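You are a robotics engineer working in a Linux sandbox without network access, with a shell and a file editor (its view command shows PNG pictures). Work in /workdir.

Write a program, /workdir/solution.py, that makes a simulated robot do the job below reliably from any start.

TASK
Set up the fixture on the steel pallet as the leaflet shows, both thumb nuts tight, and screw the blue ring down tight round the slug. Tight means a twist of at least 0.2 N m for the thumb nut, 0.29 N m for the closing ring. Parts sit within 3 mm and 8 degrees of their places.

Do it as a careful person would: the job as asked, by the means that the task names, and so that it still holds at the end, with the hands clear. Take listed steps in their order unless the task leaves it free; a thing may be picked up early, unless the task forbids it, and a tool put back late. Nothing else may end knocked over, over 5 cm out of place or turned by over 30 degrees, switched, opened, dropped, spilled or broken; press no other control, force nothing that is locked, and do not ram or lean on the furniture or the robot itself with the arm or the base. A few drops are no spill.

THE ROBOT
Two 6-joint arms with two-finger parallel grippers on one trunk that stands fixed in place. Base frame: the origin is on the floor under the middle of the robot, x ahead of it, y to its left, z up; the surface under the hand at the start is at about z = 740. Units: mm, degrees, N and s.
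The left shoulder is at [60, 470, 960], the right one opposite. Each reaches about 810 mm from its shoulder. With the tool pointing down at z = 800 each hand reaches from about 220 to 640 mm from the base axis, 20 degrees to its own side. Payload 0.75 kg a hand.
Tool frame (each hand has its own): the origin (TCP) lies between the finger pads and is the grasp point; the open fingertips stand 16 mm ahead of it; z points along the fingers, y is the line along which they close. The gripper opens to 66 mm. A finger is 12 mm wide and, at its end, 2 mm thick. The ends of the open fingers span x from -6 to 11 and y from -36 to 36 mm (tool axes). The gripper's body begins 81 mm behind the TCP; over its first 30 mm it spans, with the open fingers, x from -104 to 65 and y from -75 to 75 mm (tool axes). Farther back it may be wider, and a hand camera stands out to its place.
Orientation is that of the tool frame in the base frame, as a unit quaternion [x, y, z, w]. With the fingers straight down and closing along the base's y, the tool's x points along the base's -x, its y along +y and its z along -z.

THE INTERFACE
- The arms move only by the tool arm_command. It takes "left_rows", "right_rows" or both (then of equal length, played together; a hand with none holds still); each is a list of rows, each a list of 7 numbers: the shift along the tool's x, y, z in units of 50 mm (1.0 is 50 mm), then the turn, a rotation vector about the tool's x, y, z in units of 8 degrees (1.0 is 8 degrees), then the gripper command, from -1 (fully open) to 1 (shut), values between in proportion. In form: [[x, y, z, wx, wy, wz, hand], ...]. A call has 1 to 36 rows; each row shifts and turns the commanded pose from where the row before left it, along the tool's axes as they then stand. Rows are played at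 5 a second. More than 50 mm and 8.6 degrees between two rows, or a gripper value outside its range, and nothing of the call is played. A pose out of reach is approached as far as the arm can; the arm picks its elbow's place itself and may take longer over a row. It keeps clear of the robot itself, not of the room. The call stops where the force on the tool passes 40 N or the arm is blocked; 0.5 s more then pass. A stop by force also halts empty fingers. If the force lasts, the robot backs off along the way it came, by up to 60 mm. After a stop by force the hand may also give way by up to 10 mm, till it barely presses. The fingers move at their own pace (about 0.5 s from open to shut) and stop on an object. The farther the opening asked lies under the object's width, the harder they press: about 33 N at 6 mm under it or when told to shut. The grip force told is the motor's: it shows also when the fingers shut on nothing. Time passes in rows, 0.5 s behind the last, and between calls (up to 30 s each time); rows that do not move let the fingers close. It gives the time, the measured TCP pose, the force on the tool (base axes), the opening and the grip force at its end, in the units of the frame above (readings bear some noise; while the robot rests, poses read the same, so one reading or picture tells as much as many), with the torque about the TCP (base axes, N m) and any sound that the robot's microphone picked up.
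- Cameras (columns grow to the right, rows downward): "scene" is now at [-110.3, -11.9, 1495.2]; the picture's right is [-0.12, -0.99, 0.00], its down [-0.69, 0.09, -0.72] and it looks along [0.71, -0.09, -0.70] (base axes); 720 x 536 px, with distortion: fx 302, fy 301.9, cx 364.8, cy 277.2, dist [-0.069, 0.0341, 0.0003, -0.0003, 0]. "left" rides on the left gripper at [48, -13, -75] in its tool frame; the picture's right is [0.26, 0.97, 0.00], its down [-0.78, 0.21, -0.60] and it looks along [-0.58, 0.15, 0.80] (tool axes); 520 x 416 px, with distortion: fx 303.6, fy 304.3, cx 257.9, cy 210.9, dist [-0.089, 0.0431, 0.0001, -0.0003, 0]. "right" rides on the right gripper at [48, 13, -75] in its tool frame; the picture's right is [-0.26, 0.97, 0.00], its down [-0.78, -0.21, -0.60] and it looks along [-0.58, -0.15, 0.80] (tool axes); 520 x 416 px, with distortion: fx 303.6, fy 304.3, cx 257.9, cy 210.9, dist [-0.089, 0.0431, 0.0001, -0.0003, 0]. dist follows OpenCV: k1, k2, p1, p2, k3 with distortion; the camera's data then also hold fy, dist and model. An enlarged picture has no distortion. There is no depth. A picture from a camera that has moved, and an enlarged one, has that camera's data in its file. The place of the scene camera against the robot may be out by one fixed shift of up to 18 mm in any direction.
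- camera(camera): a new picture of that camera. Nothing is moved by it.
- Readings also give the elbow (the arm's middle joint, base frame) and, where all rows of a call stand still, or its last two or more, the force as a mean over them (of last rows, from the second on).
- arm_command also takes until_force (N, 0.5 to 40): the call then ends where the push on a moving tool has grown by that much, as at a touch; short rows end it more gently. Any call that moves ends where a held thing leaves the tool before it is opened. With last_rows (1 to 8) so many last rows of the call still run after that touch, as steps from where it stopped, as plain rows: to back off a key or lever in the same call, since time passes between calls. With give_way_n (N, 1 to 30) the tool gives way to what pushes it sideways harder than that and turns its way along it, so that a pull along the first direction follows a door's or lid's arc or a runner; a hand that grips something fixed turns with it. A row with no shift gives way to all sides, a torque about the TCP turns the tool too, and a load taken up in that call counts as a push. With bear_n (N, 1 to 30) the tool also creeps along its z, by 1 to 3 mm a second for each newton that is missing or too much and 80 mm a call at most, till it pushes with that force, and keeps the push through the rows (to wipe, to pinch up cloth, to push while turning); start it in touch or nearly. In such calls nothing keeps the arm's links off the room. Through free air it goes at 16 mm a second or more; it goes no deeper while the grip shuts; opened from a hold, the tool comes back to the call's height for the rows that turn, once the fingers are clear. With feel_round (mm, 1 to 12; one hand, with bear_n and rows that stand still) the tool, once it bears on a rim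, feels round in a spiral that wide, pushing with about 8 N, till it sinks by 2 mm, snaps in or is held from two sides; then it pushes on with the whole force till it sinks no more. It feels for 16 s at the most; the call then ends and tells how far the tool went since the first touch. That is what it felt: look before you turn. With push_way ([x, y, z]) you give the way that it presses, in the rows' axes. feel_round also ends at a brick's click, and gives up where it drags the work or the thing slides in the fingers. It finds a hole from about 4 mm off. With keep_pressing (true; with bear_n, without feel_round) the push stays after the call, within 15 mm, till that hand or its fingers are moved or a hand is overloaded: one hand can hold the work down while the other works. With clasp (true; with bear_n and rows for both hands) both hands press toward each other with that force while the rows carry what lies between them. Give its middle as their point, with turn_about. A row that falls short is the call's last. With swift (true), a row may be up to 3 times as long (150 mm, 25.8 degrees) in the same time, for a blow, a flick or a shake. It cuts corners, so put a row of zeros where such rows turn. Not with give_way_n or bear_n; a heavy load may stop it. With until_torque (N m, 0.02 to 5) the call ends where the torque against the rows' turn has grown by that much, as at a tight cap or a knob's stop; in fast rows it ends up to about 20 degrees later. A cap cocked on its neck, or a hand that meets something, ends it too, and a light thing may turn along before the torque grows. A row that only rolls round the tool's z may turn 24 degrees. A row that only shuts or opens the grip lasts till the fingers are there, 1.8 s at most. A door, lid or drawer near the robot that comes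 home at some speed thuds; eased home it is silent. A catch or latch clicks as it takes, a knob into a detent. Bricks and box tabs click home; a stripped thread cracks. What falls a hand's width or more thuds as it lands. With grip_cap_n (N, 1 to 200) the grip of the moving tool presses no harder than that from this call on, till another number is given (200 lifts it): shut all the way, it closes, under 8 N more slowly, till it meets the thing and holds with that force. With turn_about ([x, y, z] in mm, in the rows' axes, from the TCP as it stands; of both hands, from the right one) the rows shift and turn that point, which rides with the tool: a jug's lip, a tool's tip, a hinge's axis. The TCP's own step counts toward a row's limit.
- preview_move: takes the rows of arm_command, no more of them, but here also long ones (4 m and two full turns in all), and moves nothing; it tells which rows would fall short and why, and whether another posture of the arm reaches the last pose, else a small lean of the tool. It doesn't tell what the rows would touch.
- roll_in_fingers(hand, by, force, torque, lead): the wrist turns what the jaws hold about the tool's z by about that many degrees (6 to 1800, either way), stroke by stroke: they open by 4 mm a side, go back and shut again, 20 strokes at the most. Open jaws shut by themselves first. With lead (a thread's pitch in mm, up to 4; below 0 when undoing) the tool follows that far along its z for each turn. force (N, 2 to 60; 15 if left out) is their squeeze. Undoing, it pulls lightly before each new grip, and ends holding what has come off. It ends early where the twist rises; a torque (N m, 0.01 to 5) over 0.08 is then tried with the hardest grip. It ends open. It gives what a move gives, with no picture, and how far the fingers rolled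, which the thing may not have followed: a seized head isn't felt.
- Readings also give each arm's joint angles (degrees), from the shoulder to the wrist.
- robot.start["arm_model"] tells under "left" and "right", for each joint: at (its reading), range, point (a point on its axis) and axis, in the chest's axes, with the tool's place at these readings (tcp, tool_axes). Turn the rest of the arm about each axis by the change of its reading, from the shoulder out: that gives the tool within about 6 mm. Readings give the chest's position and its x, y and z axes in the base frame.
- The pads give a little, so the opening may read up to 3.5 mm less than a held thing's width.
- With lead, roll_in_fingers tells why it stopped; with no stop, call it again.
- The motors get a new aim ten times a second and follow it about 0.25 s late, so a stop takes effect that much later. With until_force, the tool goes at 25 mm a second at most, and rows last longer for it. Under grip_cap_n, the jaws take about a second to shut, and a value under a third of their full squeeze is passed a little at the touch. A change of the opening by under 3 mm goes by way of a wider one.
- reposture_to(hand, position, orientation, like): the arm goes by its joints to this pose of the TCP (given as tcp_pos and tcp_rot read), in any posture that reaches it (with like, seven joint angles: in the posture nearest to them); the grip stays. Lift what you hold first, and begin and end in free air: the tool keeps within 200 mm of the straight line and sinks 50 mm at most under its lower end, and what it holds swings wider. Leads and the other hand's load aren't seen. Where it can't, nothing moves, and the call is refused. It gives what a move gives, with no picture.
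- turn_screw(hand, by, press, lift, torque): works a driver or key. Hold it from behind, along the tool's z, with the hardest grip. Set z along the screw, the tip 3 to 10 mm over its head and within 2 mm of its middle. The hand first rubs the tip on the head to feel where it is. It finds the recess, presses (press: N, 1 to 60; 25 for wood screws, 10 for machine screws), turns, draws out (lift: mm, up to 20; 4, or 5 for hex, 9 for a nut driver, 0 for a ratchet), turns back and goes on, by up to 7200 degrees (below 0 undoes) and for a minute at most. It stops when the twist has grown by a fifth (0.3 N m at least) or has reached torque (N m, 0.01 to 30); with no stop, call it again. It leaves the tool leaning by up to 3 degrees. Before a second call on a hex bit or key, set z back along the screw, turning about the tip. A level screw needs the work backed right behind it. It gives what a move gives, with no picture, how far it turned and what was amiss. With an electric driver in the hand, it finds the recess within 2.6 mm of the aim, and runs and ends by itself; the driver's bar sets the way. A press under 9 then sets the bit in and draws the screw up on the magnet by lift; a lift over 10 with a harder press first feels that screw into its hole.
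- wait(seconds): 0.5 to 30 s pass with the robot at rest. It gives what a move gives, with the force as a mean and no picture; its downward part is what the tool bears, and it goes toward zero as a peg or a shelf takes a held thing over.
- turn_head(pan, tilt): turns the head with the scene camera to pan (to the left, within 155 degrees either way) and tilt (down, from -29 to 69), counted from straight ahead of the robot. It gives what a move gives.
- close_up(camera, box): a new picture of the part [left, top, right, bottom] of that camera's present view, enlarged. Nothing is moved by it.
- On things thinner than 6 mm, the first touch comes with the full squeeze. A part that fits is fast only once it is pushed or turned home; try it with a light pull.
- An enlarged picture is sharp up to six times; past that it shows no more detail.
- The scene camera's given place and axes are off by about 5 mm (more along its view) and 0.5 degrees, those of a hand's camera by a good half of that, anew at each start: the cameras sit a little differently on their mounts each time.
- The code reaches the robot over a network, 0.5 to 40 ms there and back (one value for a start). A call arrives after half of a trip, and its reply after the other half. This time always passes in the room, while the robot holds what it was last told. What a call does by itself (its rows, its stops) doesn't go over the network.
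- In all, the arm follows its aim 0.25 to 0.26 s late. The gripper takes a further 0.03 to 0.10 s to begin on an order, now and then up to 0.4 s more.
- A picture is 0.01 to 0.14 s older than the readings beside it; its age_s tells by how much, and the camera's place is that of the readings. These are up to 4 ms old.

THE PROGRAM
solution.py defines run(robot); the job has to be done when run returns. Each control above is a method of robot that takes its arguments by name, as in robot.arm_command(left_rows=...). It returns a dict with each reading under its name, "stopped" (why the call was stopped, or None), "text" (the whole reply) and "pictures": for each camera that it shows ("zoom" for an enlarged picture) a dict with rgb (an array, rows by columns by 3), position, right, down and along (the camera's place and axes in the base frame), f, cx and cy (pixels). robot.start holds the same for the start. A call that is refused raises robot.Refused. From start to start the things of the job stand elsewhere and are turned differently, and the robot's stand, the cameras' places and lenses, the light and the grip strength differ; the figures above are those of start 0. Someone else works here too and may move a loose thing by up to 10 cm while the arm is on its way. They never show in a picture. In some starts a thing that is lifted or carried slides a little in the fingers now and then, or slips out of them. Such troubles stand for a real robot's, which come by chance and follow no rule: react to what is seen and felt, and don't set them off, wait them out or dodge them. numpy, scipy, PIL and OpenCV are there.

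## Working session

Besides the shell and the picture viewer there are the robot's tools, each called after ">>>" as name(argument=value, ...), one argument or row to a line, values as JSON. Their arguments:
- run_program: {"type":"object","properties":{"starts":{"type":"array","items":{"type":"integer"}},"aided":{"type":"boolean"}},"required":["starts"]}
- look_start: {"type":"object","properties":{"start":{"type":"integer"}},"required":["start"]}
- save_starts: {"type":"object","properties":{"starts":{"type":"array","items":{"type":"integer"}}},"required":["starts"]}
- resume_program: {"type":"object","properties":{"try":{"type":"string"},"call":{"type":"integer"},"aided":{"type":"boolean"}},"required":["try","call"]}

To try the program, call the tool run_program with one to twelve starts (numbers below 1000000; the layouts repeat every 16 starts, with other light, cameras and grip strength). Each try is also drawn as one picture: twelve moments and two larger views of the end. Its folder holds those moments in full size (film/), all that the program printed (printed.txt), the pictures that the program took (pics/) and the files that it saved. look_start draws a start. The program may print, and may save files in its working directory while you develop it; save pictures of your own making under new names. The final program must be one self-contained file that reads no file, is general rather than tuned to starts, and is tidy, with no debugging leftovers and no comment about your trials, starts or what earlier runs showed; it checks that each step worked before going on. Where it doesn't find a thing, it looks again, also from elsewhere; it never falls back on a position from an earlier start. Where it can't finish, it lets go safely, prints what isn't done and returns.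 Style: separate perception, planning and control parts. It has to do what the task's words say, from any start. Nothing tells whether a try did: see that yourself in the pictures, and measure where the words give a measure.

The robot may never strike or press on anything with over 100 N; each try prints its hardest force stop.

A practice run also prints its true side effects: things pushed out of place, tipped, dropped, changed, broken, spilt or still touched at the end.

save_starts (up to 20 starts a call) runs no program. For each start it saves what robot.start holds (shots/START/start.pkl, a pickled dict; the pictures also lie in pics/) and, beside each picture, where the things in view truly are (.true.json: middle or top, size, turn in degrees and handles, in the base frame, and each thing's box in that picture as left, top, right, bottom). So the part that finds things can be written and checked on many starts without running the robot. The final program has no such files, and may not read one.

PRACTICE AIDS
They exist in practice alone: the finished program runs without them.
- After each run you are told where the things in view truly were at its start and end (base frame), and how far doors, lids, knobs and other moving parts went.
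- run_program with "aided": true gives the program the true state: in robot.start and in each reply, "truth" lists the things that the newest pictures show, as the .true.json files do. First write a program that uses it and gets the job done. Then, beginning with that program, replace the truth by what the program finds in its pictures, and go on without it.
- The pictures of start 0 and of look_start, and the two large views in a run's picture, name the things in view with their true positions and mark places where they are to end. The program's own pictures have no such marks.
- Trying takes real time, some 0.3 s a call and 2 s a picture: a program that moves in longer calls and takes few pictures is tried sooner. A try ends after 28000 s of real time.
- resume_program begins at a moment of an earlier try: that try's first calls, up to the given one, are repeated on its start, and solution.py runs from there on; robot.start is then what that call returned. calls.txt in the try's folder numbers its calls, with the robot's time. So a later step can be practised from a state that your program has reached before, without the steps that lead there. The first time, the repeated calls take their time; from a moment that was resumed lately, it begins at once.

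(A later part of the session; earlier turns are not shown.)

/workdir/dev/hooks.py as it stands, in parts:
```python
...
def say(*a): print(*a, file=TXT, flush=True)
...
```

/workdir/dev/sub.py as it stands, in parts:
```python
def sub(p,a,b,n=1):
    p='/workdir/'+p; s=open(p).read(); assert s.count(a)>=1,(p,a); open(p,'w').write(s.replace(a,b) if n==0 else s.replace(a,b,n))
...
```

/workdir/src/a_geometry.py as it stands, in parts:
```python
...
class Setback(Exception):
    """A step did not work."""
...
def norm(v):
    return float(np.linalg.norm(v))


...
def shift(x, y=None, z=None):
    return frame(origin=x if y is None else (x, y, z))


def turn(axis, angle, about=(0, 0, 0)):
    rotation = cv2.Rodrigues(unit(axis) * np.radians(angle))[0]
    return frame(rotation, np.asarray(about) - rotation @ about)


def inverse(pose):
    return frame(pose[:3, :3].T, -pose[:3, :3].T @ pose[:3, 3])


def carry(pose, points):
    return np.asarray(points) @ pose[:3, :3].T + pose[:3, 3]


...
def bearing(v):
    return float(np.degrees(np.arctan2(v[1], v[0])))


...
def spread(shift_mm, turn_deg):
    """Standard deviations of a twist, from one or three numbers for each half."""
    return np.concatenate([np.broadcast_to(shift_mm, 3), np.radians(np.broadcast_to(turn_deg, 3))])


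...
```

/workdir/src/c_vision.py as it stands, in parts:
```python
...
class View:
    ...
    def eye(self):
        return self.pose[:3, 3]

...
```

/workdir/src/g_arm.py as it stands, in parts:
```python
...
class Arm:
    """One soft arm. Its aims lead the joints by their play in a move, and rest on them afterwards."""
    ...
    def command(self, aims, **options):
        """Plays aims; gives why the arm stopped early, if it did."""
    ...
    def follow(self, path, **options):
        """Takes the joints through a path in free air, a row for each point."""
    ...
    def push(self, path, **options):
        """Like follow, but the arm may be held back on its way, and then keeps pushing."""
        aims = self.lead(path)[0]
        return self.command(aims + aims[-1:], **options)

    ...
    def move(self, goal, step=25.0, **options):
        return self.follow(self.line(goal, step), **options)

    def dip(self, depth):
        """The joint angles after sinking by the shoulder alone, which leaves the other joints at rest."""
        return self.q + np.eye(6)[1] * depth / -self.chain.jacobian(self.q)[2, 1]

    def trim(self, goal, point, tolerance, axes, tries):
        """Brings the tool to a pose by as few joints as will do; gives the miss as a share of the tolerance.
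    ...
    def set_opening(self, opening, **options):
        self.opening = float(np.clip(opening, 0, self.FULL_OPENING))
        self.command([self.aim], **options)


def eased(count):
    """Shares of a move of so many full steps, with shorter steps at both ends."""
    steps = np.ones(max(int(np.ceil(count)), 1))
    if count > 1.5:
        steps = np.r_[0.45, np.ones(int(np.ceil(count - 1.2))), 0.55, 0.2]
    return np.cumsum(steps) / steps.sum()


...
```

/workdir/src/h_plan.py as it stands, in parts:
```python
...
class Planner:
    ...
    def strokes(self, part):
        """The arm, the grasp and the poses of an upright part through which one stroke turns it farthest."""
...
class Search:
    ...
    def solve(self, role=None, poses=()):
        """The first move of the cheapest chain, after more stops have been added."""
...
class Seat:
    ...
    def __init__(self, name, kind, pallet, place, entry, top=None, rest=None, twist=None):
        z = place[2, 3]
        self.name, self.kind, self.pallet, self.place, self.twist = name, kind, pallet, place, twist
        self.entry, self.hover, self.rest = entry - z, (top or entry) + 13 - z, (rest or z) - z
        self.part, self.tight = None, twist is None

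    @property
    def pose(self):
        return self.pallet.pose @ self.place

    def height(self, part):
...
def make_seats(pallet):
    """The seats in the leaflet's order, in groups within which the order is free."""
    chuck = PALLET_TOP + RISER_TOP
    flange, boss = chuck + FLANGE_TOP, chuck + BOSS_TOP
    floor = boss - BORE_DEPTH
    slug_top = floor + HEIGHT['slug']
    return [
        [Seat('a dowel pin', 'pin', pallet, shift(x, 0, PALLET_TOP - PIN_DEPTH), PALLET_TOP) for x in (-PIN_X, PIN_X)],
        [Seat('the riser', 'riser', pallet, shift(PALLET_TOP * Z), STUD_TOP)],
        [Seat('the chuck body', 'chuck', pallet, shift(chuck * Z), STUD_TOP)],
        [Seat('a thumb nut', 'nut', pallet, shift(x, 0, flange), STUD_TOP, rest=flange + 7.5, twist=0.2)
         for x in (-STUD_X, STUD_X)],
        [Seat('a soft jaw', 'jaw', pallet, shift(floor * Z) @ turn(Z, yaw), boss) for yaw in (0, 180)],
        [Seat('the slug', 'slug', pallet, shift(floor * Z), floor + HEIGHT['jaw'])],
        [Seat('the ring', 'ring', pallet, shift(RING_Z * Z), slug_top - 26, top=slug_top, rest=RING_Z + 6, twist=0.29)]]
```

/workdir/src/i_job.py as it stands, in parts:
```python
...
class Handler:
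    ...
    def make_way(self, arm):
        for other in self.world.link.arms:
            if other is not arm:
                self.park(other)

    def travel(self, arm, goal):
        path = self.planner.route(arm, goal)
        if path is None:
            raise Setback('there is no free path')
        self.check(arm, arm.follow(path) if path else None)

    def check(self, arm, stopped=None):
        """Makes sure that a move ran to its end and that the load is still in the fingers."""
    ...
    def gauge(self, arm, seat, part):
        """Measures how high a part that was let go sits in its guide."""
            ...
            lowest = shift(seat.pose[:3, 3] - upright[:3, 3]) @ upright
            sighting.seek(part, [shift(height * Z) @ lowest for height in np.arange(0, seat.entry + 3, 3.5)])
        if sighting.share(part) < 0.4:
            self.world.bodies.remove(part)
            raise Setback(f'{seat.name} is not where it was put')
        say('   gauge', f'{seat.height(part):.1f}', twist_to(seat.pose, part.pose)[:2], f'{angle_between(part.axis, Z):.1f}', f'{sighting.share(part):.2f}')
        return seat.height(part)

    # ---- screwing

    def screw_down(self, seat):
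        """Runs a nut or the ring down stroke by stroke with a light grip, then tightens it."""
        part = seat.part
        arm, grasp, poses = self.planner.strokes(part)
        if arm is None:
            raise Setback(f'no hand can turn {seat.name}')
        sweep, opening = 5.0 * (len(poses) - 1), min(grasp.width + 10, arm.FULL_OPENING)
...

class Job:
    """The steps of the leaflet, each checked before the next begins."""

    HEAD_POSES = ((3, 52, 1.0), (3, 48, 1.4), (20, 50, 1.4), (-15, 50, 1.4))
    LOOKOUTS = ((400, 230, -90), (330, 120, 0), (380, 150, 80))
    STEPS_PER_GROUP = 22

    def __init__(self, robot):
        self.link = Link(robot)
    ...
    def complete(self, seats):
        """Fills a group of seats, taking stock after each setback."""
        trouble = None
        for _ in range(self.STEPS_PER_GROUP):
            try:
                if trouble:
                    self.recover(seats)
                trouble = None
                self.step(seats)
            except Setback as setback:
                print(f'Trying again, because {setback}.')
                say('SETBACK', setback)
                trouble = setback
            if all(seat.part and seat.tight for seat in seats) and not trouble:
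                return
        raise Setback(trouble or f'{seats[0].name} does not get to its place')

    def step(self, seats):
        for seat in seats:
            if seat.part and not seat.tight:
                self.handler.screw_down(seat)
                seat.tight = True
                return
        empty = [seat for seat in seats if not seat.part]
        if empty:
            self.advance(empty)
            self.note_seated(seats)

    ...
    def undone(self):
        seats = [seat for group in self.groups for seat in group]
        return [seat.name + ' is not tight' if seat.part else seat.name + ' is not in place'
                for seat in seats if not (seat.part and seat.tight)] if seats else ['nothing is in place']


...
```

```bash
cd /workdir; grep -n -E "SCREW|stroke|gauge|SETBACK|PLAN|CHECK" runs/017_start0/log.txt | cut -c1-150 | sed -n 1,110p; cat dev/tw.py; python3 dev/tw.py runs/017_start0 2>&1 | cut -c1-260 | head -30
```

```text
2:CHECKPOINT pin 18
3:PLAN pin right cost 0.05 lean 0 depth 7 seat 0 [338.68 -90.65 778.  ] [ 0. -0.  1.] [408.9  -95.82 764.  ]
13:   gauge -0.1 [0.13 0.35] 0.3 0.68
14:PLAN pin left cost 0.58 lean -10 depth 7 seat 0 [292.6  166.12 778.  ] [-0.  0.  1.] [408.76 -19.82 764.  ]
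24:   gauge 0.4 [0.1  0.44] 0.2 0.66
25:CHECKPOINT riser 96
26:PLAN riser left cost 1.99 lean 15 depth 3 seat 0 [403.66 127.09 764.76] [0. 0. 1.] [408.81 -57.85 780.  ]
34:   gauge -0.6 [-0.23 -0.24] 0.3 0.80
35:CHECKPOINT chuck 124
36:PLAN chuck left cost 1.12 lean -20 depth 7 seat 0 [549.65 220.08 774.4 ] [-0.    0.22  0.98] [408.8  -57.87 794.  ]
44:   gauge -0.1 [-0.01 -0.82] 0.1 0.80
45:CHECKPOINT nut 149
46:PLAN nut right cost 0.19 lean 0 depth 6.5 seat 0 [ 541.59 -351.72  748.31] [-0.  0.  1.] [ 408.81 -119.75  806.  ]
55:   gauge 8.5 [-0.25  0.28] 0.4 0.69
56:SCREW a thumb nut right 0 305.0
58:   gauge 7.8 [0.07 0.26] 0.5 0.69
60:   gauge 7.7 [0.06 0.25] 0.7 0.84
61:   stroke 0 151 [ 0.74  0.79 20.49] [-0.1 -1.5  5.9] 0.01 False
62:   stroke 1 151 [ 0.77  0.56 20.57] [-1.6 -3.3  1.1] 0.01 False
64:   gauge 5.6 [0.02 0.19] 0.4 0.77
65:   stroke 2 150 [ 1.04  2.17 20.97] [2.6 0.5 4. ] 0.08 False
66:   stroke 3 149 [ 0.61  0.   18.99] [-1.8 -2.7  7.6] 0.04 False
68:   gauge 3.6 [-0.    0.16] 0.4 0.75
69:   stroke 4 149 [ 0.49  0.29 20.21] [ 0.2 -1.3  7.5] 0.05 False
70:   stroke 5 149 [ 0.45  0.65 19.2 ] [-2.1 -4.2  3.2] 0.02 False
72:   gauge 1.4 [-0.05  0.09] 0.5 0.72
73:   stroke 6 150 [ 0.46 -0.15 18.58] [ 0.2 -0.6  6.1] 0.05 False
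75:   stroke 7 -62 [ 0.09 -0.2  22.05] [1.1 2.  0.6] -0.01 True
95:   stroke 8 -114 [-2.13  0.66 18.66] [-1.3 -2.2  1.6] -0.05 True
114:   stroke 9 -141 [-0.3  -0.17 19.27] [0.6 1.1 0.4] -0.03 True
133:   gauge 0.1 [-0.08 -0.02] 0.8 0.77
135:   stroke 10 -137 [-1.32 -0.22 19.22] [ 0.5  0.8 -0.2] -0.06 True
151:   stroke 11 -137 [-0.62 -0.2  18.58] [-1.4 -1.7  0.1] -0.03 True
170:   stroke 12 -135 [-1.9  -0.19 19.91] [0.8 0.4 0.3] 0.00 True
189:   stroke 13 -133 [-2.01 -0.14 17.94] [-1.6 -2.3 -0.2] -0.01 True
206:   stroke 14 -132 [-1.49 -0.24 20.31] [-2.4 -2.5 -0.6] -0.03 True
221:SETBACK a thumb nut does not get tight
223:SCREW a thumb nut right 0 305.0
225:   gauge 0.1 [-0.05 -0.  ] 0.6 0.69
227:   gauge 0.1 [-0.07  0.02] 0.7 0.78
229:   stroke 0 -130 [-2.05 -0.01 20.09] [-1.9 -1.5 -0.2] -0.03 True
245:   stroke 1 -72 [-0.63  0.46 17.35] [-1.7 -0.3 -0.2] 0.01 True
265:   stroke 2 -131 [-4.45  0.21 18.92] [0.7 1.9 0.3] -0.06 True
290:   stroke 3 22 [-9.79 -3.48 16.66] [-1.9 -1.8  2.6] -0.22 True
308:   stroke 4 -153 [-1.12 -0.43 20.48] [ 0.2  0.  -1. ] -0.03 True
331:   stroke 5 -153 [-0.36 -0.13 19.79] [0.2 1.2 0.5] -0.10 True
351:   stroke 6 -150 [-0.29 -0.2  19.35] [ 0.  -0.3  0.4] -0.02 True
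369:   stroke 7 -152 [-0.44 -0.13 19.34] [ 0.5  0.6 -0.1] -0.08 True
389:   gauge 0.0 [-0.14 -0.03] 0.7 0.80
391:   stroke 8 -151 [-0.61 -0.14 19.03] [0.8 0.3 1.5] -0.12 True
411:   stroke 9 -151 [-0.85 -0.26 19.02] [0.4 1.1 0.2] -0.08 True
433:   stroke 10 -150 [-0.29 -0.09 19.22] [ 0.8  1.3 -0.2] -0.10 True
454:   stroke 11 -150 [-0.27 -0.15 19.01] [-0.1 -0.3  0.4] -0.12 True
476:   stroke 12 -149 [-0.87 -0.26 18.75] [0.5 0.4 0.4] -0.09 True
497:   stroke 13 -147 [-1.06 -0.36 18.09] [ 0.2 -0.4 -0.5] -0.03 True
518:   stroke 14 -147 [-0.19 -0.04 20.44] [ 0.9 -0.2  0.6] -0.02 True
536:SETBACK a thumb nut does not get tight
538:SCREW a thumb nut right 0 300.0
540:   gauge 0.0 [-0.12 -0.06] 0.7 0.67
542:   gauge 0.1 [-0.06  0.01] 0.7 0.79
544:   stroke 0 -145 [-1.01 -0.03 19.48] [0.2 1.3 1. ] -0.01 True
561:   stroke 1 -147 [-0.54 -0.08 18.19] [0.  0.3 0.3] -0.05 True
581:   stroke 2 -147 [-1.36 -0.4  19.52] [1.1 2.2 0. ] -0.07 True
604:   stroke 3 -147 [-0.87 -0.26 18.9 ] [ 1.1  0.4 -0.2] -0.07 True
625:   stroke 4 -146 [-1.17 -0.37 18.97] [ 0.4 -0.3 -0.1] -0.02 True
646:   stroke 5 -146 [ 0.29 -0.02 19.5 ] [1.5 1.1 1. ] -0.05 True
667:   stroke 6 -113 [-2.26  0.54 16.56] [-0.2 -0.1  2.6] -0.04 True
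688:   stroke 7 -141 [ 0.03 -0.11 19.9 ] [-0.2 -0.1 -0.4] 0.00 True
705:   stroke 8 -136 [ 6.45 -0.11 19.8 ] [8.  5.2 0.1] -0.18 True
717:   gauge -0.3 [-0.15 -0.11] 0.6 0.67
718:PLAN nut right cost 0.46 lean -5 depth 6.5 seat 0 [495.67 -73.28 766.82] [ 0. -0.  1.] [410.44   3.1  806.  ]
726:   gauge 8.6 [-0.09  0.07] 0.3 0.78
727:SCREW a thumb nut right 0 305.0
729:   gauge 7.9 [0.19 0.25] 0.3 0.66
731:   gauge 7.7 [0.23 0.26] 0.3 0.79
732:   stroke 0 151 [ 0.02  1.91 16.84] [3.5 4.6 2.2] 0.04 False
733:   stroke 1 151 [-0.4  -0.45 16.45] [-3.6 -7.4  0.2] 0.05 False
735:   gauge 5.8 [0.05 0.05] 0.2 0.87
736:   stroke 2 151 [ 0.33 -0.   20.55] [ 4.9  6.9 10. ] 0.04 False
737:   stroke 3 151 [ 0.25  0.84 22.46] [ 3.8  5.2 10.4] 0.04 False
739:   gauge 3.7 [0.02 0.04] 0.3 0.78
740:   stroke 4 150 [ 0.2   0.38 20.77] [1.2 0.9 7.6] 0.03 False
741:   stroke 5 150 [ 0.14 -0.73 19.56] [-5.1 -7.4 -0.1] 0.04 False
743:   gauge 1.5 [ 0.05 -0.02] 0.2 0.77
744:   stroke 6 150 [-0.03 -0.16 20.26] [-0.8 -2.3  2.9] 0.03 False
746:   stroke 7 -41 [-0.16 -1.34 17.45] [4.6 7.1 3.3] -0.04 True
763:   stroke 8 -95 [-3.63  2.24 20.23] [2.4 3.5 2.8] -0.06 True
781:   gauge 0.2 [-0.04  0.06] 0.6 0.74
783:   stroke 9 -154 [-0.3  -0.3  18.17] [4.1 5.3 1.2] -0.01 True
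804:   stroke 10 -152 [-1.08 -0.53 16.74] [3.5 3.9 2.1] -0.02 True
825:   stroke 11 -152 [-0.82 -0.35 20.16] [1.9 3.3 0.6] -0.17 True
846:   stroke 12 -115 [-2.77  0.34 16.67] [1.  0.1 1.5] -0.03 True
864:   stroke 13 -143 [-1.61 -0.52 16.33] [6.6 8.6 4.8] -0.07 True
881:   stroke 14 -141 [-0.71 -0.45 21.67] [4.6 6.7 5.3] -0.04 True
895:SETBACK a thumb nut does not get tight
897:SCREW a thumb nut right 0 305.0
899:   gauge -0.0 [-0.05 -0.1 ] 0.7 0.72
901:   gauge 0.0 [-0.02 -0.07] 0.7 0.79
903:   stroke 0 -143 [-0.86 -0.04 18.74] [0.9 1.6 0.7] -0.02 True
922:   stroke 1 -142 [-0.09  0.13 19.67] [3.  3.8 1.1] -0.04 True
939:   stroke 2 -140 [-1.21 -0.08 17.21] [-0.2  0.8  0.2] -0.09 True
955:   stroke 3 -141 [-1.   -0.12 17.08] [0.5 1.6 0.3] 0.01 True
975:   stroke 4 -135 [-1.16 -0.1  21.07] [-0.3 -0.3  0.3] -0.04 True
990:   stroke 5 -109 [-4.67  1.53 16.73] [1.2 1.5 4.1] -0.11 True
1013:   stroke 6 -132 [-1.78  0.88 17.45] [5.5 8.8 4.4] -0.03 True
1029:   stroke 7 -85 [-14.49  11.97  17.86] [ 3.4  8.8 -0.2] -0.03 True
1041:   stroke 8 -130 [-0.33  0.11 22.43] [4.2 4.8 0.6] -0.05 True
1056:   stroke 9 -130 [-0.51  0.04 17.96] [4.2 5.8 3. ] -0.03 True
1072:   gauge 0.2 [0.05 0.01] 0.8 0.79
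1074:   stroke 10 -97 [-3.59  1.99 16.71] [5.1 5.8 5.7] -0.11 True
import sys,re,glob
for run in sys.argv[1:]:
    cur=None;n=0
    for l in open(glob.glob(f'/workdir/runs/{run}/log.txt')[0]):
        if l.startswith('      tighten'): cur.append(l.split()[1]+':'+l.split()[2][-3:].replace('.','')); continue
        if cur:
            n+=1
            if n<=2: print('     T',' '.join(cur[:18]))
        cur=[]
        if l.startswith('SCREW'): print(run,l.strip()); n=0
        if l.startswith(('SETBACK',)): print(l.strip())
        if l.startswith('   stroke') and 'True' in l and n<2: print(l.rstrip())
Traceback (most recent call last):
  File "/workdir/dev/tw.py", line 4, in <module>
    for l in open(glob.glob(f'/workdir/runs/{run}/log.txt')[0]):
                  ~~~~~~~~~~~~~~~~~~~~~~~~~~~~~~~~~~~~~~~~~^^^
IndexError: list index out of range
```

```bash
cd /workdir; python3 dev/tw.py 017_start0 017_start3 017_start14 017_start1 2>&1 | cut -c1-220 | head -70; sed -n 74,113p runs/017_start0/log.txt | cut -c1-250
```

```text
017_start0 SCREW a thumb nut right 0 305.0
   stroke 7 -62 [ 0.09 -0.2  22.05] [1.1 2.  0.6] -0.01 True
     T 3.0:31 4.4:26 6.4:35 7.4:33 8.7:33 9.9:38 10.6:35 11.6:36 12.4:36 13.3:32 14.7:34 15.8:34 16.9:27 18.8:26 20.8:22 23.2:23 25.6:17 28.6:18
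   stroke 8 -114 [-2.13  0.66 18.66] [-1.3 -2.2  1.6] -0.05 True
     T 3.0:41 3.4:29 5.1:32 6.4:33 7.6:32 9.0:37 9.7:36 10.6:33 11.8:34 13.0:28 14.7:27 16.6:22 19.1:18 22.0:20 24.6:14 27.6:13 30.6:28
SETBACK a thumb nut does not get tight
017_start0 SCREW a thumb nut right 0 305.0
   stroke 0 -130 [-2.05 -0.01 20.09] [-1.9 -1.5 -0.2] -0.03 True
     T 3.0:34 4.1:32 5.4:35 6.4:32 7.8:32 9.1:27 11.0:23 13.3:22 15.8:17 18.8:17 21.8:09 24.8:17 27.8:29 29.4:33
   stroke 1 -72 [-0.63  0.46 17.35] [-1.7 -0.3 -0.2] 0.01 True
     T 3.0:43 3.4:37 4.2:38 4.8:37 5.6:38 6.3:35 7.3:32 8.6:37 9.4:29 11.1:27 13.0:31 14.4:31 15.8:28 17.6:23 20.0:16 23.0:12 26.0:14 29.0:25
SETBACK a thumb nut does not get tight
017_start0 SCREW a thumb nut right 0 300.0
   stroke 0 -145 [-1.01 -0.03 19.48] [0.2 1.3 1. ] -0.01 True
     T 3.0:37 3.8:40 4.2:34 5.3:32 6.7:31 8.1:28 9.9:32 11.2:25 13.3:24 15.6:19 18.3:17 21.3:15 24.3:15 27.3:27 29.2:33
   stroke 1 -147 [-0.54 -0.08 18.19] [0.  0.3 0.3] -0.05 True
     T 3.0:34 4.1:36 5.0:44 5.4:44 5.8:37 6.6:36 7.5:32 8.8:33 10.0:34 11.1:32 12.5:30 14.0:29 15.7:22 18.1:22 20.6:19 23.4:17 26.4:13 29.4:21
017_start0 SCREW a thumb nut right 0 305.0
   stroke 7 -41 [-0.16 -1.34 17.45] [4.6 7.1 3.3] -0.04 True
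     T 3.0:27 4.9:30 6.4:32 7.8:35 8.8:33 10.0:34 11.1:33 12.3:29 14.0:29 15.7:24 17.9:24 20.1:22 22.6:16 25.6:09 28.6:10
   stroke 8 -95 [-3.63  2.24 20.23] [2.4 3.5 2.8] -0.06 True
     T 3.0:37 3.8:34 4.9:33 6.1:35 7.1:37 7.9:33 9.1:31 10.6:24 12.8:31 14.2:25 16.3:26 18.3:16 21.3:15 24.3:17 27.3:18 30.2:28
SETBACK a thumb nut does not get tight
017_start0 SCREW a thumb nut right 0 305.0
   stroke 0 -143 [-0.86 -0.04 18.74] [0.9 1.6 0.7] -0.02 True
     T 3.0:41 3.4:38 4.1:37 4.8:37 5.6:37 6.4:34 7.5:36 8.4:30 10.0:32 11.3:25 13.4:24 15.6:18 18.5:16 21.5:14 24.5:09 27.5:12 30.5:29
   stroke 1 -142 [-0.09  0.13 19.67] [3.  3.8 1.1] -0.04 True
     T 3.0:40 3.4:34 4.6:37 5.3:36 6.2:32 7.6:32 8.9:31 10.3:28 12.1:30 13.7:18 16.6:19 19.3:15 22.3:08 25.3:10 28.3:23
017_start0 SCREW the ring right 0 300.0
   stroke 3 59 [-3.92  0.68 24.2 ] [-5.  -3.4  1.7] -0.11 True
     T 3.0:15 6.0:19 9.0:27 12.0:31 14.7:29 17.7:37 19.8:43 21.2:48 22.1:52 22.5:55 22.9:53 23.3:57 23.7:53 24.1:62 24.5:59
017_start3 SCREW a thumb nut right 0 300.0
   stroke 7 -58 [-0.38  0.42 18.95] [4.2 5.6 1.8] -0.06 True
     T 3.0:31 4.4:36 5.3:32 6.7:39 7.2:38 7.9:41 8.3:39 8.8:45 9.2:43 9.6:39 10.2:39 10.8:36 11.6:35 12.6:37 13.4:36 14.3:33 15.5:32 16.9:33
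   stroke 8 -141 [-0.53 -0.67 18.24] [2.8 4.  2.3] -0.04 True
     T 3.0:39 3.6:41 4.0:41 4.4:42 4.8:35 5.8:43 6.2:44 6.6:47 7.0:40 7.4:43 7.8:37 8.6:40 9.0:35 10.0:38 10.7:34 11.8:40 12.2:33 13.5:36
SETBACK a thumb nut does not get tight
017_start3 SCREW a thumb nut right 0 300.0
   stroke 0 -149 [-1.26 -0.62 21.91] [-2.2 -2.5 -1.5] -0.10 True
     T 3.0:35 4.0:34 5.1:31 6.6:29 8.2:26 10.2:20 12.9:17 15.9:08 18.9:12 21.9:22 24.3:37 25.1:37 25.9:38 26.6:41 27.0:41 27.4:39 27.9:45 28.3:43
   stroke 1 -120 [-3.47  0.46 15.98] [-1.2 -2.7 -0.3] -0.09 True
     T 3.0:37 3.8:37 4.6:31 6.0:36 6.9:33 8.1:33 9.3:30 10.9:29 12.6:13 15.6:25 17.7:16 20.7:14 23.7:27 25.6:30 27.1:34 28.2:36
SETBACK the fingers did not close on a thumb nut as they should
017_start3 SCREW a thumb nut right -5 175.0
   stroke 0 -76 [ 0.07 -1.43 16.58] [-1.4 -2.2  0.7] -0.13 True
     T 3.0:40 3.4:39 4.0:43 4.4:33 5.6:46 6.0:44 6.4:36 7.3:51 7.7:38 8.4:46 8.8:44 9.2:41 9.6:43 10.0:43 10.4:39 10.9:37 11.7:26 13.7:32
   stroke 1 -61 [-1.31  0.86 17.51] [-4.3 -5.7 -0.1] -0.04 True
     T 3.0:42 3.4:46 3.8:41 4.2:43 4.6:40 5.0:40 5.5:39 6.0:34 7.2:40 7.6:30 9.2:32 10.5:27 12.4:28 14.2:23 16.5:25 18.6:15 21.6:10 24.6:11
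017_start3 SCREW a thumb nut left 0 305.0
   stroke 7 -65 [ 0.35  0.39 19.48] [ 1.7 -0.2  0.1] -0.17 True
     T 3.0:31 4.4:40 4.9:35 5.9:42 6.3:36 7.2:36 8.1:38 8.7:37 9.5:41 9.9:40 10.4:34 11.5:44 11.9:49 12.3:46
017_start3 SCREW the ring left 0 305.0
   stroke 3 28 [-0.95  2.36 22.41] [-0.1  0.7  0.5] -0.27 True
     T 3.0:30 5.9:41 7.5:49 8.2:47 9.2:54 9.6:51 10.1:57 10.5:48 11.4:66 11.8:66
017_start14 SCREW a thumb nut right 0 300.0
   stroke 7 -58 [ 0.86 -1.24 20.78] [-4.4 -5.   0.5] -0.04 True
     T 3.0:22 5.4:23 7.8:20 10.4:20 13.1:17 16.1:14 19.1:10 22.1:07 25.1:18 28.0:18
   stroke 8 -149 [-0.28 -0.27 20.05] [1.9 3.4 0.7] -0.08 True
     T 3.0:30 4.6:30 6.1:30 7.7:23 10.0:23 12.3:18 15.2:20 17.9:19 20.7:15 23.7:11 26.7:08 29.7:11
SETBACK a thumb nut does not get tight
017_start14 SCREW a thumb nut right 0 300.0
   stroke 0 -138 [-0.91 -0.3  20.01] [2.6 2.8 1.5] -0.02 True
     T 3.0:32 4.3:24 6.6:19 9.3:19 12.1:17 15.1:15 18.1:12 21.1:13 24.1:09 27.1:16 30.1:25
   stroke 1 -138 [-2.66 -0.73 18.6 ] [-2.7 -3.3  0.2] -0.10 True
     T 3.0:28 4.8:28 6.6:25 8.7:25 10.8:21 13.3:21 15.9:18 18.8:13 21.8:13 24.8:06 27.8:10 30.8:25
SETBACK the fingers did not close on a thumb nut as they should
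017_start14 SCREW a thumb nut left 0 305.0
   stroke 0 -126 [ 0.22  0.44 21.29] [ 2.  -3.4  1.6] -0.01 True
     T 3.0:23 5.3:21 7.9:16 10.9:16 13.9:10 16.9:13 19.9:11 22.9:07 25.9:21 28.4:25
   stroke 1 143 [ 8.49 -0.7  16.99] [ 2.9 -4.7  0.5] 0.02 True
   CALL 245 arm_command {'until_torque': 0.15} | t: 354.6 / right joints allow a turn about the tool's z of: [230.0, -110.0] / stopped in row 8 (right hand): the torque grew by the amount asked; the commanded pose is now the measured one
   stroke 7 -62 [ 0.09 -0.2  22.05] [1.1 2.  0.6] -0.01 True
      tighten 3.0 0.31 [2.2 1.6 1.3]
      tighten 4.4 0.26 [ 0.5 -0.2  0.7]
      tighten 6.4 0.35 [1.4 1.  4.9]
      tighten 7.4 0.33 [ 0.7 -0.1  1.5]
      tighten 8.7 0.33 [2.8 1.9 6.4]
      tighten 9.9 0.38 [-0.7 -2.4  1.1]
      tighten 10.6 0.35 [1.8 1.4 0.1]
      tighten 11.6 0.36 [ 0.1 -1.1 -0.5]
      tighten 12.4 0.36 [-2.9 -2.4 -0.6]
      tighten 13.3 0.32 [-0.1 -0.3 -0.4]
      tighten 14.7 0.34 [ 0.  -1.1 -0.2]
      tighten 15.8 0.34 [2.1 1.5 0.4]
      tighten 16.9 0.27 [-0.7 -1.1 -0.8]
      tighten 18.8 0.26 [-0.8 -0.8  0. ]
      tighten 20.8 0.22 [-0.1 -3.   0. ]
      tighten 23.2 0.23 [2.8 1.9 0.8]
      tighten 25.6 0.17 [3.  1.9 0.9]
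      tighten 28.6 0.18 [-2.1 -1.4  0. ]
   CALL 270 arm_command {'until_torque': 0.15} | t: 378.4 / right joints allow a turn about the tool's z of: [290.0, -60.0] / stopped in row 5 (right hand): the torque grew by the amount asked; the commanded pose is now the measured one
   stroke 8 -114 [-2.13  0.66 18.66] [-1.3 -2.2  1.6] -0.05 True
      tighten 3.0 0.41 [ 1.3  0.7 -0.6]
      tighten 3.4 0.29 [1.6 1.9 0.4]
      tighten 5.1 0.32 [1.6 1.7 0.8]
      tighten 6.4 0.33 [ 1.8  2.2 -0.3]
      tighten 7.6 0.32 [ 0.7  1.1 -0.5]
      tighten 9.0 0.37 [0.9 2.2 0.1]
      tighten 9.7 0.36 [2.4 1.9 0.1]
      tighten 10.6 0.33 [ 1.9  2.3 -0.6]
      tighten 11.8 0.34 [0.8 2.5 0. ]
      tighten 13.0 0.28 [1.4 2.6 0.5]
      tighten 14.7 0.27 [ 1.7  1.8 -0.1]
      tighten 16.6 0.22 [ 0.2  2.3 -0.5]
      tighten 19.1 0.18 [1.7 4.1 1.7]
      tighten 22.0 0.20 [ 3.4  4.7 -0.4]
      tighten 24.6 0.14 [1.9 4.2 0.4]
      tighten 27.6 0.13 [2.6 6.2 0.1]
      tighten 30.6 0.28 [3.4 5.1 1.1]
   CALL 295 arm_command {'until_torque': 0.15} | t: 401.9 / right joints allow a turn about the tool's z of: [310.0, -30.0] / stopped in row 3 (right hand): the torque grew by the amount asked; the commanded pose is now the measured one
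```

```bash
cd /workdir; cat dev/sub.py; python3 - <<'E'
import sys; sys.path.insert(0,'dev')
from sub import *
s=open('src/i_job.py').read()
a=s.index('    # ---- screwing'); b=s.index('class Job:')
new='''
class Turner:
    """Screws a nut or the ring down: stroke by stroke with a light grip, then tight with the full one."""

    STROKE_GRIPS = dict(nut=25, ring=15)
    RESISTANCE, WRIST_FRICTION, WRIST_STIFFNESS = 0.13, 0.045, 0.09

    def __init__(self, handler, seat):
        self.handler, self.seat, self.part = handler, seat, seat.part
        self.arm, self.grasp, poses = handler.planner.strokes(self.part)
        if self.arm is None:
            raise Setback(f'no hand can turn {seat.name}')
        self.sweep = 5.0 * (len(poses) - 1)
        self.opening = min(self.grasp.width + 10, Arm.FULL_OPENING)
        self.first = inverse(self.part.pose) @ poses[0] @ self.grasp.pose
        self.wanted = 1.5 * seat.twist + self.WRIST_FRICTION

    def screw_down(self):
        """Gives the twist that the part bore in the end."""
        say('SCREW', self.seat.name, self.arm.side, self.grasp.lean, self.sweep)
        handler, arm, twists = self.handler, self.arm, []
        handler.make_way(arm)
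        arm.opening = self.opening
        handler.travel(arm, self.part.pose @ self.first @ shift(-30 * Z))
        self.height()
        handler.check(arm, arm.move(self.part.pose @ self.first, 8))
        for _ in range(8):
            if self.height() > 0.6 and not twists:
                self.run_down()
            twist = self.tighten()
            if twist > self.RESISTANCE + self.WRIST_FRICTION:
                twists.append(twist - self.WRIST_FRICTION)
            if len(twists) == 3 or twist > 1.1 * self.seat.twist + self.WRIST_FRICTION:
                break
            if not twists:
                self.run_down()
        if twists and self.height() > 2.5:
            self.back_off()
            raise Setback(f'{self.seat.name} jams before it is down')
        handler.check(arm, arm.move(arm.pose @ shift(-32 * Z), 10))
        if not twists:
            raise Setback(f'{self.seat.name} does not get tight')
        return max(twists)

    def height(self):
        return self.handler.gauge(self.arm, self.seat, self.part)

    def grip(self, force):
        """Closes the fingers round the part where a stroke begins."""
        arm = self.arm
        arm.trim(self.part.pose @ self.first, 10 * Z, spread((0.8, 0.8, 1.8), (1.0, 1.0, 5)), np.eye(3), 4)
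        arm.set_opening(0, grip_cap_n=force)
        if abs(arm.width + arm.PAD_GIVE - self.grasp.width) > 3:
            raise Setback(f'the fingers did not close on {self.seat.name} as they should')

    def swing_back(self):
        """Opens the fingers and turns them back to where a stroke begins; gives the angle."""
        arm = self.arm
        arm.set_opening(self.opening, grip_cap_n=200)
        angle = (bearing((self.part.pose @ self.first)[:3, 1]) - bearing(arm.pose[:3, 1]) + 20) % 360 - 20
        self.handler.check(arm, arm.follow(self.arc(-angle)))
        return angle

    def arc(self, angle, press=0.0):
        """The joints' path that takes the hand clockwise round the part, leaning on it by so many mm."""
        arm = self.arm
        if self.grasp.lean == 0:
            return [arm.dip(press) + np.eye(6)[5] * share * angle for share in eased(abs(angle) / 22)]
        return [arm.calibration.solve(shift(-press * Z) @ turn(Z, -share * angle, self.part.middle) @ arm.pose)
                for share in eased(abs(angle) / 6)]

    def run_down(self):
        """Turns the part till it resists."""
        arm, unseen = self.arm, 0.0
        for stroke in range(int(3300 / self.sweep) + 1):
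            self.grip(self.STROKE_GRIPS[self.part.kind])
            resists = arm.push(self.arc(self.sweep, 1.5), until_torque=self.RESISTANCE)
            strayed = norm((carry(arm.pose, 10 * Z) - self.part.middle)[:2]) > 4
            say('   stroke', stroke, f'{arm.q[5]:.0f}', arm.pose[:3, 3] - self.part.pose[:3, 3], arm.force, f'{arm.twist:.2f}', bool(resists), 'strayed' * int(strayed))
            unseen += self.swing_back()
            if resists or strayed or unseen > 500:
                unseen = 0.0
                if self.height() < 0.3 or resists:
                    return
        raise Setback(f'{self.seat.name} does not run down')

    def tighten(self):
        """Turns on in small steps; gives the highest twist that lasted for two readings.

        Where the fingers slip before the twist that is wanted, a quick turn follows, in which they hold more.
        """
        arm = self.arm
        self.grip(200)
        lead, pose, angle, twists = arm.aim - arm.q, arm.pose, 0.0, [0.0, 0.0]
        while angle < min(42, self.sweep) and min(twists[-2:]) < self.wanted:
            angle += np.clip((self.wanted - arm.twist) / self.WRIST_STIFFNESS, 0.8, 3.0)
            aim = arm.calibration.solve(turn(Z, -angle, self.part.middle) @ pose) + lead
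            self.handler.check(arm, arm.command([arm.aim + np.eye(6)[5] * (aim - arm.aim) if self.grasp.lean == 0 else aim]))
            twists.append(arm.twist)
            say(f'      tighten {angle:.1f} {arm.twist:.2f}', arm.force)
        if min(twists[-2:]) < self.wanted and self.sweep > 90:
            stopped = arm.push(self.arc(40), until_torque=self.wanted)
            say('   quick', stopped, arm.pose[:3, 3] - self.part.pose[:3, 3], arm.force)
        self.swing_back()
        return float(np.convolve(twists, (0.5, 0.5)).max())

    def back_off(self):
        """Undoes the part by one stroke."""
        self.arm.follow(self.arc(self.sweep))
        self.arm.set_opening(0, grip_cap_n=200)
        self.arm.push(self.arc(-self.sweep, 1.5), until_torque=2 * self.wanted)


'''
open('src/i_job.py','w').write(s[:a].rstrip('\n')+'\n\n'+new+s[b:])
sub('src/i_job.py',"if all(seat.part and seat.tight for seat in seats) and not trouble:","if all(seat.finished for seat in seats) and not trouble:")
sub('src/i_job.py',"""            if seat.part and not seat.tight:
                self.handler.screw_down(seat)
                seat.tight = True
""","""            if seat.part and not seat.finished:
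                seat.borne = Turner(self.handler, seat).screw_down()
                say('BORNE', seat.name, seat.borne)
""")
sub('src/i_job.py',"""        return [seat.name + ' is not tight' if seat.part else seat.name + ' is not in place'
                for seat in seats if not (seat.part and seat.tight)] if seats else ['nothing is in place']""","""        return [seat.fault for seat in seats if seat.fault] if seats else ['nothing is in place']""")
sub('src/h_plan.py',"""        self.part, self.tight = None, twist is None

    @property
    def pose(self):
        return self.pallet.pose @ self.place
""","""        self.part = self.borne = None

    @property
    def pose(self):
        return self.pallet.pose @ self.place

    @property
    def finished(self):
        return self.part is not None and (self.twist is None or self.borne is not None)

    @property
    def fault(self):
        if not self.finished:
            return f'{self.name} is not tight' if self.part else f'{self.name} is not in place'
        if self.twist and self.borne < self.twist:
            return f'{self.name} may not be tight, as the fingers slip on it at {self.borne:.2f} N m'
""")
sub('src/h_plan.py',"rest=flange + 7.5","rest=flange + 8.0")
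E
grep -n "tight" src/*.py | cut -c1-140; cat dev/pal.py
```

```text
def sub(p,a,b,n=1):
    p='/workdir/'+p; s=open(p).read(); assert s.count(a)>=1,(p,a); open(p,'w').write(s.replace(a,b) if n==0 else s.replace(a,b,n))
def cut(p,a,b,new):
    "replace from start of a up to start of b (None: end)"
    p='/workdir/'+p; s=open(p).read(); i=s.index(a); j=len(s) if b is None else s.index(b,i+1); open(p,'w').write(s[:i]+new+s[j:])
src/h_plan.py:340:            return f'{self.name} is not tight' if self.part else f'{self.name} is not in place'
src/h_plan.py:342:            return f'{self.name} may not be tight, as the fingers slip on it at {self.borne:.2f} N m'
src/i_job.py:213:    """Screws a nut or the ring down: stroke by stroke with a light grip, then tight with the full one."""
src/i_job.py:240:            twist = self.tighten()
src/i_job.py:252:            raise Setback(f'{self.seat.name} does not get tight')
src/i_job.py:297:    def tighten(self):
src/i_job.py:310:            say(f'      tighten {angle:.1f} {arm.twist:.2f}', arm.force)
src/i_job.py:458:    print('Not done: ' + '; '.join(undone) + '.' if undone else 'The fixture is set up, and both nuts and the ring are tigh
import pickle,sys,glob,re
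import numpy as np
name=sys.argv[1]
for run in sys.argv[2:]:
    d=pickle.load(open(glob.glob(f'/workdir/runs/{run}/log.pkl')[0],'rb')); last=None; out=[]
    marks=[(int(l.split()[2]),l.split()[1]) for l in open(glob.glob(f'/workdir/runs/{run}/log.txt')[0]) if l.startswith('CHECKPOINT')]
    for n,t in d['truth']:
        while marks and marks[0][0]<=n: out.append('|'+marks.pop(0)[1]+'|')
        if name in t['name'] and (name=='pallet' or t['centre'][2]>800):
            k=(*map(int,t['centre']),int(t['yaw']))
            if k!=last: out.append(f'c{n}:{k[0]},{k[1]},{"" if name=="pallet" else k[2]}/{k[3]}')
            last=k
    print(run,' '.join(out[:70]))
```

>>> run_program(
  starts=[14,1,2,10],
  aided=true,
)

```text
start 14: the program ran to its end; ended at 910 s after 640 calls; force stops 0; side effects: none; picture: runs/019_start14/film.png
truly, at the start (base frame, mm): dowel pin middle [470.0, 215.0, 778.0], turned -169.0 degrees; dowel pin middle [511.0, 215.0, 778.0], turned -15.0 degrees; riser plate middle [495.0, 315.0, 765.0], turned -27.0 degrees; chuck body middle [541.0, 16.0, 776.0], turned -97.0 degrees; soft jaw middle [400.0, -85.0, 777.0], turned -90.0 degrees; soft jaw middle [400.0, -160.0, 777.0], turned -90.0 degrees; slim aluminium slug middle [550.0, 171.0, 787.0], turned 94.0 degrees; thumb nut middle [417.0, -262.0, 748.0], turned -85.0 degrees; thumb nut middle [352.0, -160.0, 766.0], turned 86.0 degrees; closing ring middle [528.0, -173.0, 773.0], turned 92.0 degrees; steel pallet middle [400.0, 50.0, 792.0], turned -90.0 degrees; knurled collet nut middle [490.0, 430.0, 752.0], turned 90.0 degrees; fixture kit board middle [410.0, 50.0, 759.0], turned -90.0 degrees; knurled collet nut middle [556.0, 430.0, 752.0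], turned 90.0 degrees; white banded end mill middle [509.0, 499.0, 781.0], turned -90.0 degrees; yellow banded spot drill middle [557.0, 499.0, 781.0], turned -90.0 degrees
truly, at the end (base frame, mm): dowel pin middle [400.0, 13.0, 784.0], turned 126.0 degrees; dowel pin middle [400.0, 89.0, 784.0], turned -77.0 degrees; riser plate middle [400.0, 51.0, 787.0], turned -90.0 degrees; chuck body middle [400.0, 51.0, 812.0], turned -90.0 degrees; slim aluminium slug middle [400.0, 51.0, 835.0], turned 65.0 degrees; thumb nut middle [399.0, 112.0, 814.0], turned 93.0 degrees; thumb nut middle [399.0, -12.0, 814.0], turned 51.0 degrees; closing ring middle [400.0, 51.0, 833.0], turned 93.0 degrees; white banded end mill middle [509.0, 499.0, 781.0], turned -90.0 degrees; knurled collet nut middle [490.0, 430.0, 752.0], turned 90.0 degrees; yellow collet middle [509.0, 551.0, 760.0], turned -90.0 degrees; yellow banded spot drill middle [557.0, 499.0, 781.0], turned -90.0 degrees; blue collet middle [557.0, 551.0, 760.0], turned -90.0 degrees; knurled collet nut middle [556.0, 430.0, 752.0], turned 90.0 degrees; red banded ball mill middle [605.0, 499.0, 781.0], turned -90.0 degrees; red collet middle [605.0, 551.0, 760.0], turned -90.0 degrees
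Trying again, because the chuck is not where it was.
The fixture is set up, and both nuts and the ring are tight.
real 938 cpu 106

start 1: the program ran to its end; ended at 930 s after 646 calls; force stops 0; side effects: none; picture: runs/019_start1/film.png
truly, at the start (base frame, mm): dowel pin middle [369.0, -3.0, 778.0], turned -20.0 degrees; dowel pin middle [320.0, -109.0, 778.0], turned -105.0 degrees; riser plate middle [459.0, 202.0, 765.0], turned -99.0 degrees; chuck body middle [554.0, 88.0, 776.0], turned 96.0 degrees; soft jaw middle [450.0, -135.0, 777.0], turned -90.0 degrees; soft jaw middle [450.0, -210.0, 777.0], turned -90.0 degrees; slim aluminium slug middle [276.0, 36.0, 753.0], turned -91.0 degrees; thumb nut middle [327.0, -219.0, 766.0], turned -82.0 degrees; thumb nut middle [489.0, -199.0, 766.0], turned -169.0 degrees; closing ring middle [584.0, -204.0, 773.0], turned 154.0 degrees; steel pallet middle [450.0, 0.0, 792.0], turned -90.0 degrees; fixture kit board middle [460.0, 0.0, 759.0], turned -90.0 degrees; knurled collet nut middle [540.0, 380.0, 752.0], turned 90.0 degrees; knurled collet nut middle [606.0, 380.0, 752.0], turned 90.0 degrees; fixture leaflet middle [765.0, 66.0, 873.0], turned -87.0 degrees; white banded end mill middle [559.0, 449.0, 781.0], turned -90.0 degrees
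truly, at the end (base frame, mm): dowel pin middle [450.0, -38.0, 784.0], turned 11.0 degrees; dowel pin middle [450.0, 38.0, 784.0], turned -102.0 degrees; riser plate middle [450.0, 0.0, 787.0], turned -90.0 degrees; chuck body middle [449.0, 0.0, 812.0], turned 90.0 degrees; soft jaw middle [460.0, 0.0, 825.0], turned -91.0 degrees; slim aluminium slug middle [450.0, 1.0, 835.0], turned -53.0 degrees; thumb nut middle [449.0, -61.0, 814.0], turned -120.0 degrees; thumb nut middle [450.0, 63.0, 814.0], turned 66.0 degrees; closing ring middle [449.0, 0.0, 833.0], turned 154.0 degrees; white banded end mill middle [559.0, 449.0, 781.0], turned -90.0 degrees; yellow collet middle [559.0, 501.0, 760.0], turned -90.0 degrees; knurled collet nut middle [540.0, 380.0, 752.0], turned 90.0 degrees; yellow banded spot drill middle [607.0, 449.0, 781.0], turned -90.0 degrees; blue collet middle [607.0, 501.0, 760.0], turned -90.0 degrees; knurled collet nut middle [606.0, 380.0, 752.0], turned 90.0 degrees; red banded ball mill middle [655.0, 449.0, 781.0], turned -90.0 degrees
Trying again, because the fingers did not close on the jaw as they should.
The fixture is set up, and both nuts and the ring are tight.
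real 971 cpu 98

start 2: the program ran to its end; ended at 458 s after 324 calls; force stops 0; side effects: none; picture: runs/019_start2/film.png
truly, at the start (base frame, mm): dowel pin middle [347.0, -24.0, 778.0], turned 150.0 degrees; dowel pin middle [380.0, -202.0, 778.0], turned 134.0 degrees; riser plate middle [450.0, 164.0, 765.0], turned -78.0 degrees; chuck body middle [582.0, 219.0, 776.0], turned 178.0 degrees; soft jaw middle [450.0, -185.0, 777.0], turned -90.0 degrees; soft jaw middle [450.0, -260.0, 777.0], turned -90.0 degrees; slim aluminium slug middle [411.0, -353.0, 752.0], turned 0.0 degrees; thumb nut middle [333.0, -337.0, 748.0], turned -134.0 degrees; thumb nut middle [622.0, -308.0, 751.0], turned -49.0 degrees; closing ring middle [315.0, -172.0, 773.0], turned -107.0 degrees; steel pallet middle [450.0, -50.0, 792.0], turned -90.0 degrees; fixture kit board middle [460.0, -50.0, 759.0], turned -90.0 degrees; knurled collet nut middle [540.0, 330.0, 752.0], turned 90.0 degrees
truly, at the end (base frame, mm): dowel pin middle [450.0, -89.0, 784.0], turned 179.0 degrees; riser plate middle [449.0, -50.0, 787.0], turned -90.0 degrees; chuck body middle [450.0, -51.0, 812.0], turned 90.0 degrees; soft jaw middle [450.0, -185.0, 777.0], turned -90.0 degrees; soft jaw middle [450.0, -260.0, 777.0], turned -90.0 degrees; slim aluminium slug middle [411.0, -353.0, 752.0], turned 0.0 degrees; thumb nut middle [449.0, -112.0, 814.0], turned 160.0 degrees; thumb nut middle [622.0, -308.0, 751.0], turned -50.0 degrees; closing ring middle [315.0, -172.0, 773.0], turned -107.0 degrees; white banded end mill middle [559.0, 399.0, 781.0], turned -90.0 degrees; yellow collet middle [559.0, 451.0, 760.0], turned -90.0 degrees; knurled collet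 nut middle [540.0, 330.0, 752.0], turned 90.0 degrees; yellow banded spot drill middle [607.0, 399.0, 781.0], turned -90.0 degrees; blue collet middle [607.0, 451.0, 760.0], turned -90.0 degrees; knurled collet nut middle [606.0, 330.0, 752.0], turned 90.0 degrees; red banded ball mill middle [655.0, 399.0, 781.0], turned -90.0 degrees
Trying again, because the nut is not where it was.
Trying again, because no hand can take the nut.
Trying again, because no hand can take the nut.
Trying again, because the arm was stopped: a pose was out of reach.
Trying again, because the arm was stopped: a pose was out of reach.
Trying again, because no hand can take the nut.
Trying again, because no hand can take the nut.
Trying again, because no hand can take the nut.
Giving up, because no hand can take the nut.
Not done: a thumb nut is not in place; a soft jaw is not in place; a soft jaw is not in place; the slug is not in place; the ring is not in place.
real 477 cpu 100

start 10: the program ran to its end; ended at 980 s after 655 calls; force stops 0; side effects: none; picture: runs/019_start10/film.png
truly, at the start (base frame, mm): dowel pin middle [336.0, 259.0, 778.0], turned 87.0 degrees; dowel pin middle [322.0, 197.0, 778.0], turned -19.0 degrees; riser plate middle [448.0, 212.0, 765.0], turned -96.0 degrees; chuck body middle [548.0, 265.0, 776.0], turned -109.0 degrees; soft jaw middle [450.0, -135.0, 777.0], turned -90.0 degrees; soft jaw middle [450.0, -210.0, 777.0], turned -90.0 degrees; slim aluminium slug middle [314.0, 60.0, 787.0], turned -5.0 degrees; thumb nut middle [346.0, -39.0, 766.0], turned -119.0 degrees; thumb nut middle [638.0, -223.0, 748.0], turned 8.0 degrees; closing ring middle [622.0, -54.0, 768.0], turned 56.0 degrees; steel pallet middle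 [450.0, 0.0, 792.0], turned -90.0 degrees; fixture kit board middle [460.0, 0.0, 759.0], turned -90.0 degrees; knurled collet nut middle [540.0, 380.0, 752.0], turned 90.0 degrees; white banded end mill middle [559.0, 449.0, 781.0], turned -90.0 degrees; knurled collet nut middle [606.0, 380.0, 752.0], turned 90.0 degrees; yellow banded spot drill middle [607.0, 449.0, 781.0], turned -90.0 degrees
truly, at the end (base frame, mm): dowel pin middle [450.0, -38.0, 784.0], turned 28.0 degrees; dowel pin middle [450.0, 38.0, 784.0], turned -61.0 degrees; riser plate middle [450.0, -1.0, 787.0], turned -90.0 degrees; chuck body middle [451.0, -1.0, 812.0], turned -90.0 degrees; soft jaw middle [461.0, -1.0, 825.0], turned -91.0 degrees; slim aluminium slug middle [451.0, -1.0, 835.0], turned 9.0 degrees; thumb nut middle [449.0, -62.0, 814.0], turned -170.0 degrees; thumb nut middle [450.0, 62.0, 814.0], turned 29.0 degrees; closing ring middle [451.0, -1.0, 833.0], turned -14.0 degrees; white banded end mill middle [559.0, 449.0, 781.0], turned -90.0 degrees; yellow collet middle [559.0, 501.0, 760.0], turned -90.0 degrees; knurled collet nut middle [540.0, 380.0, 752.0], turned 90.0 degrees; yellow banded spot drill middle [607.0, 449.0, 781.0], turned -90.0 degrees; blue collet middle [607.0, 501.0, 760.0], turned -90.0 degrees; knurled collet nut middle [606.0, 380.0, 752.0], turned 90.0 degrees; red banded ball mill middle [655.0, 449.0, 781.0], turned -90.0 degrees
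The fixture is set up, and both nuts and the ring are tight.
real 1035 cpu 91
```

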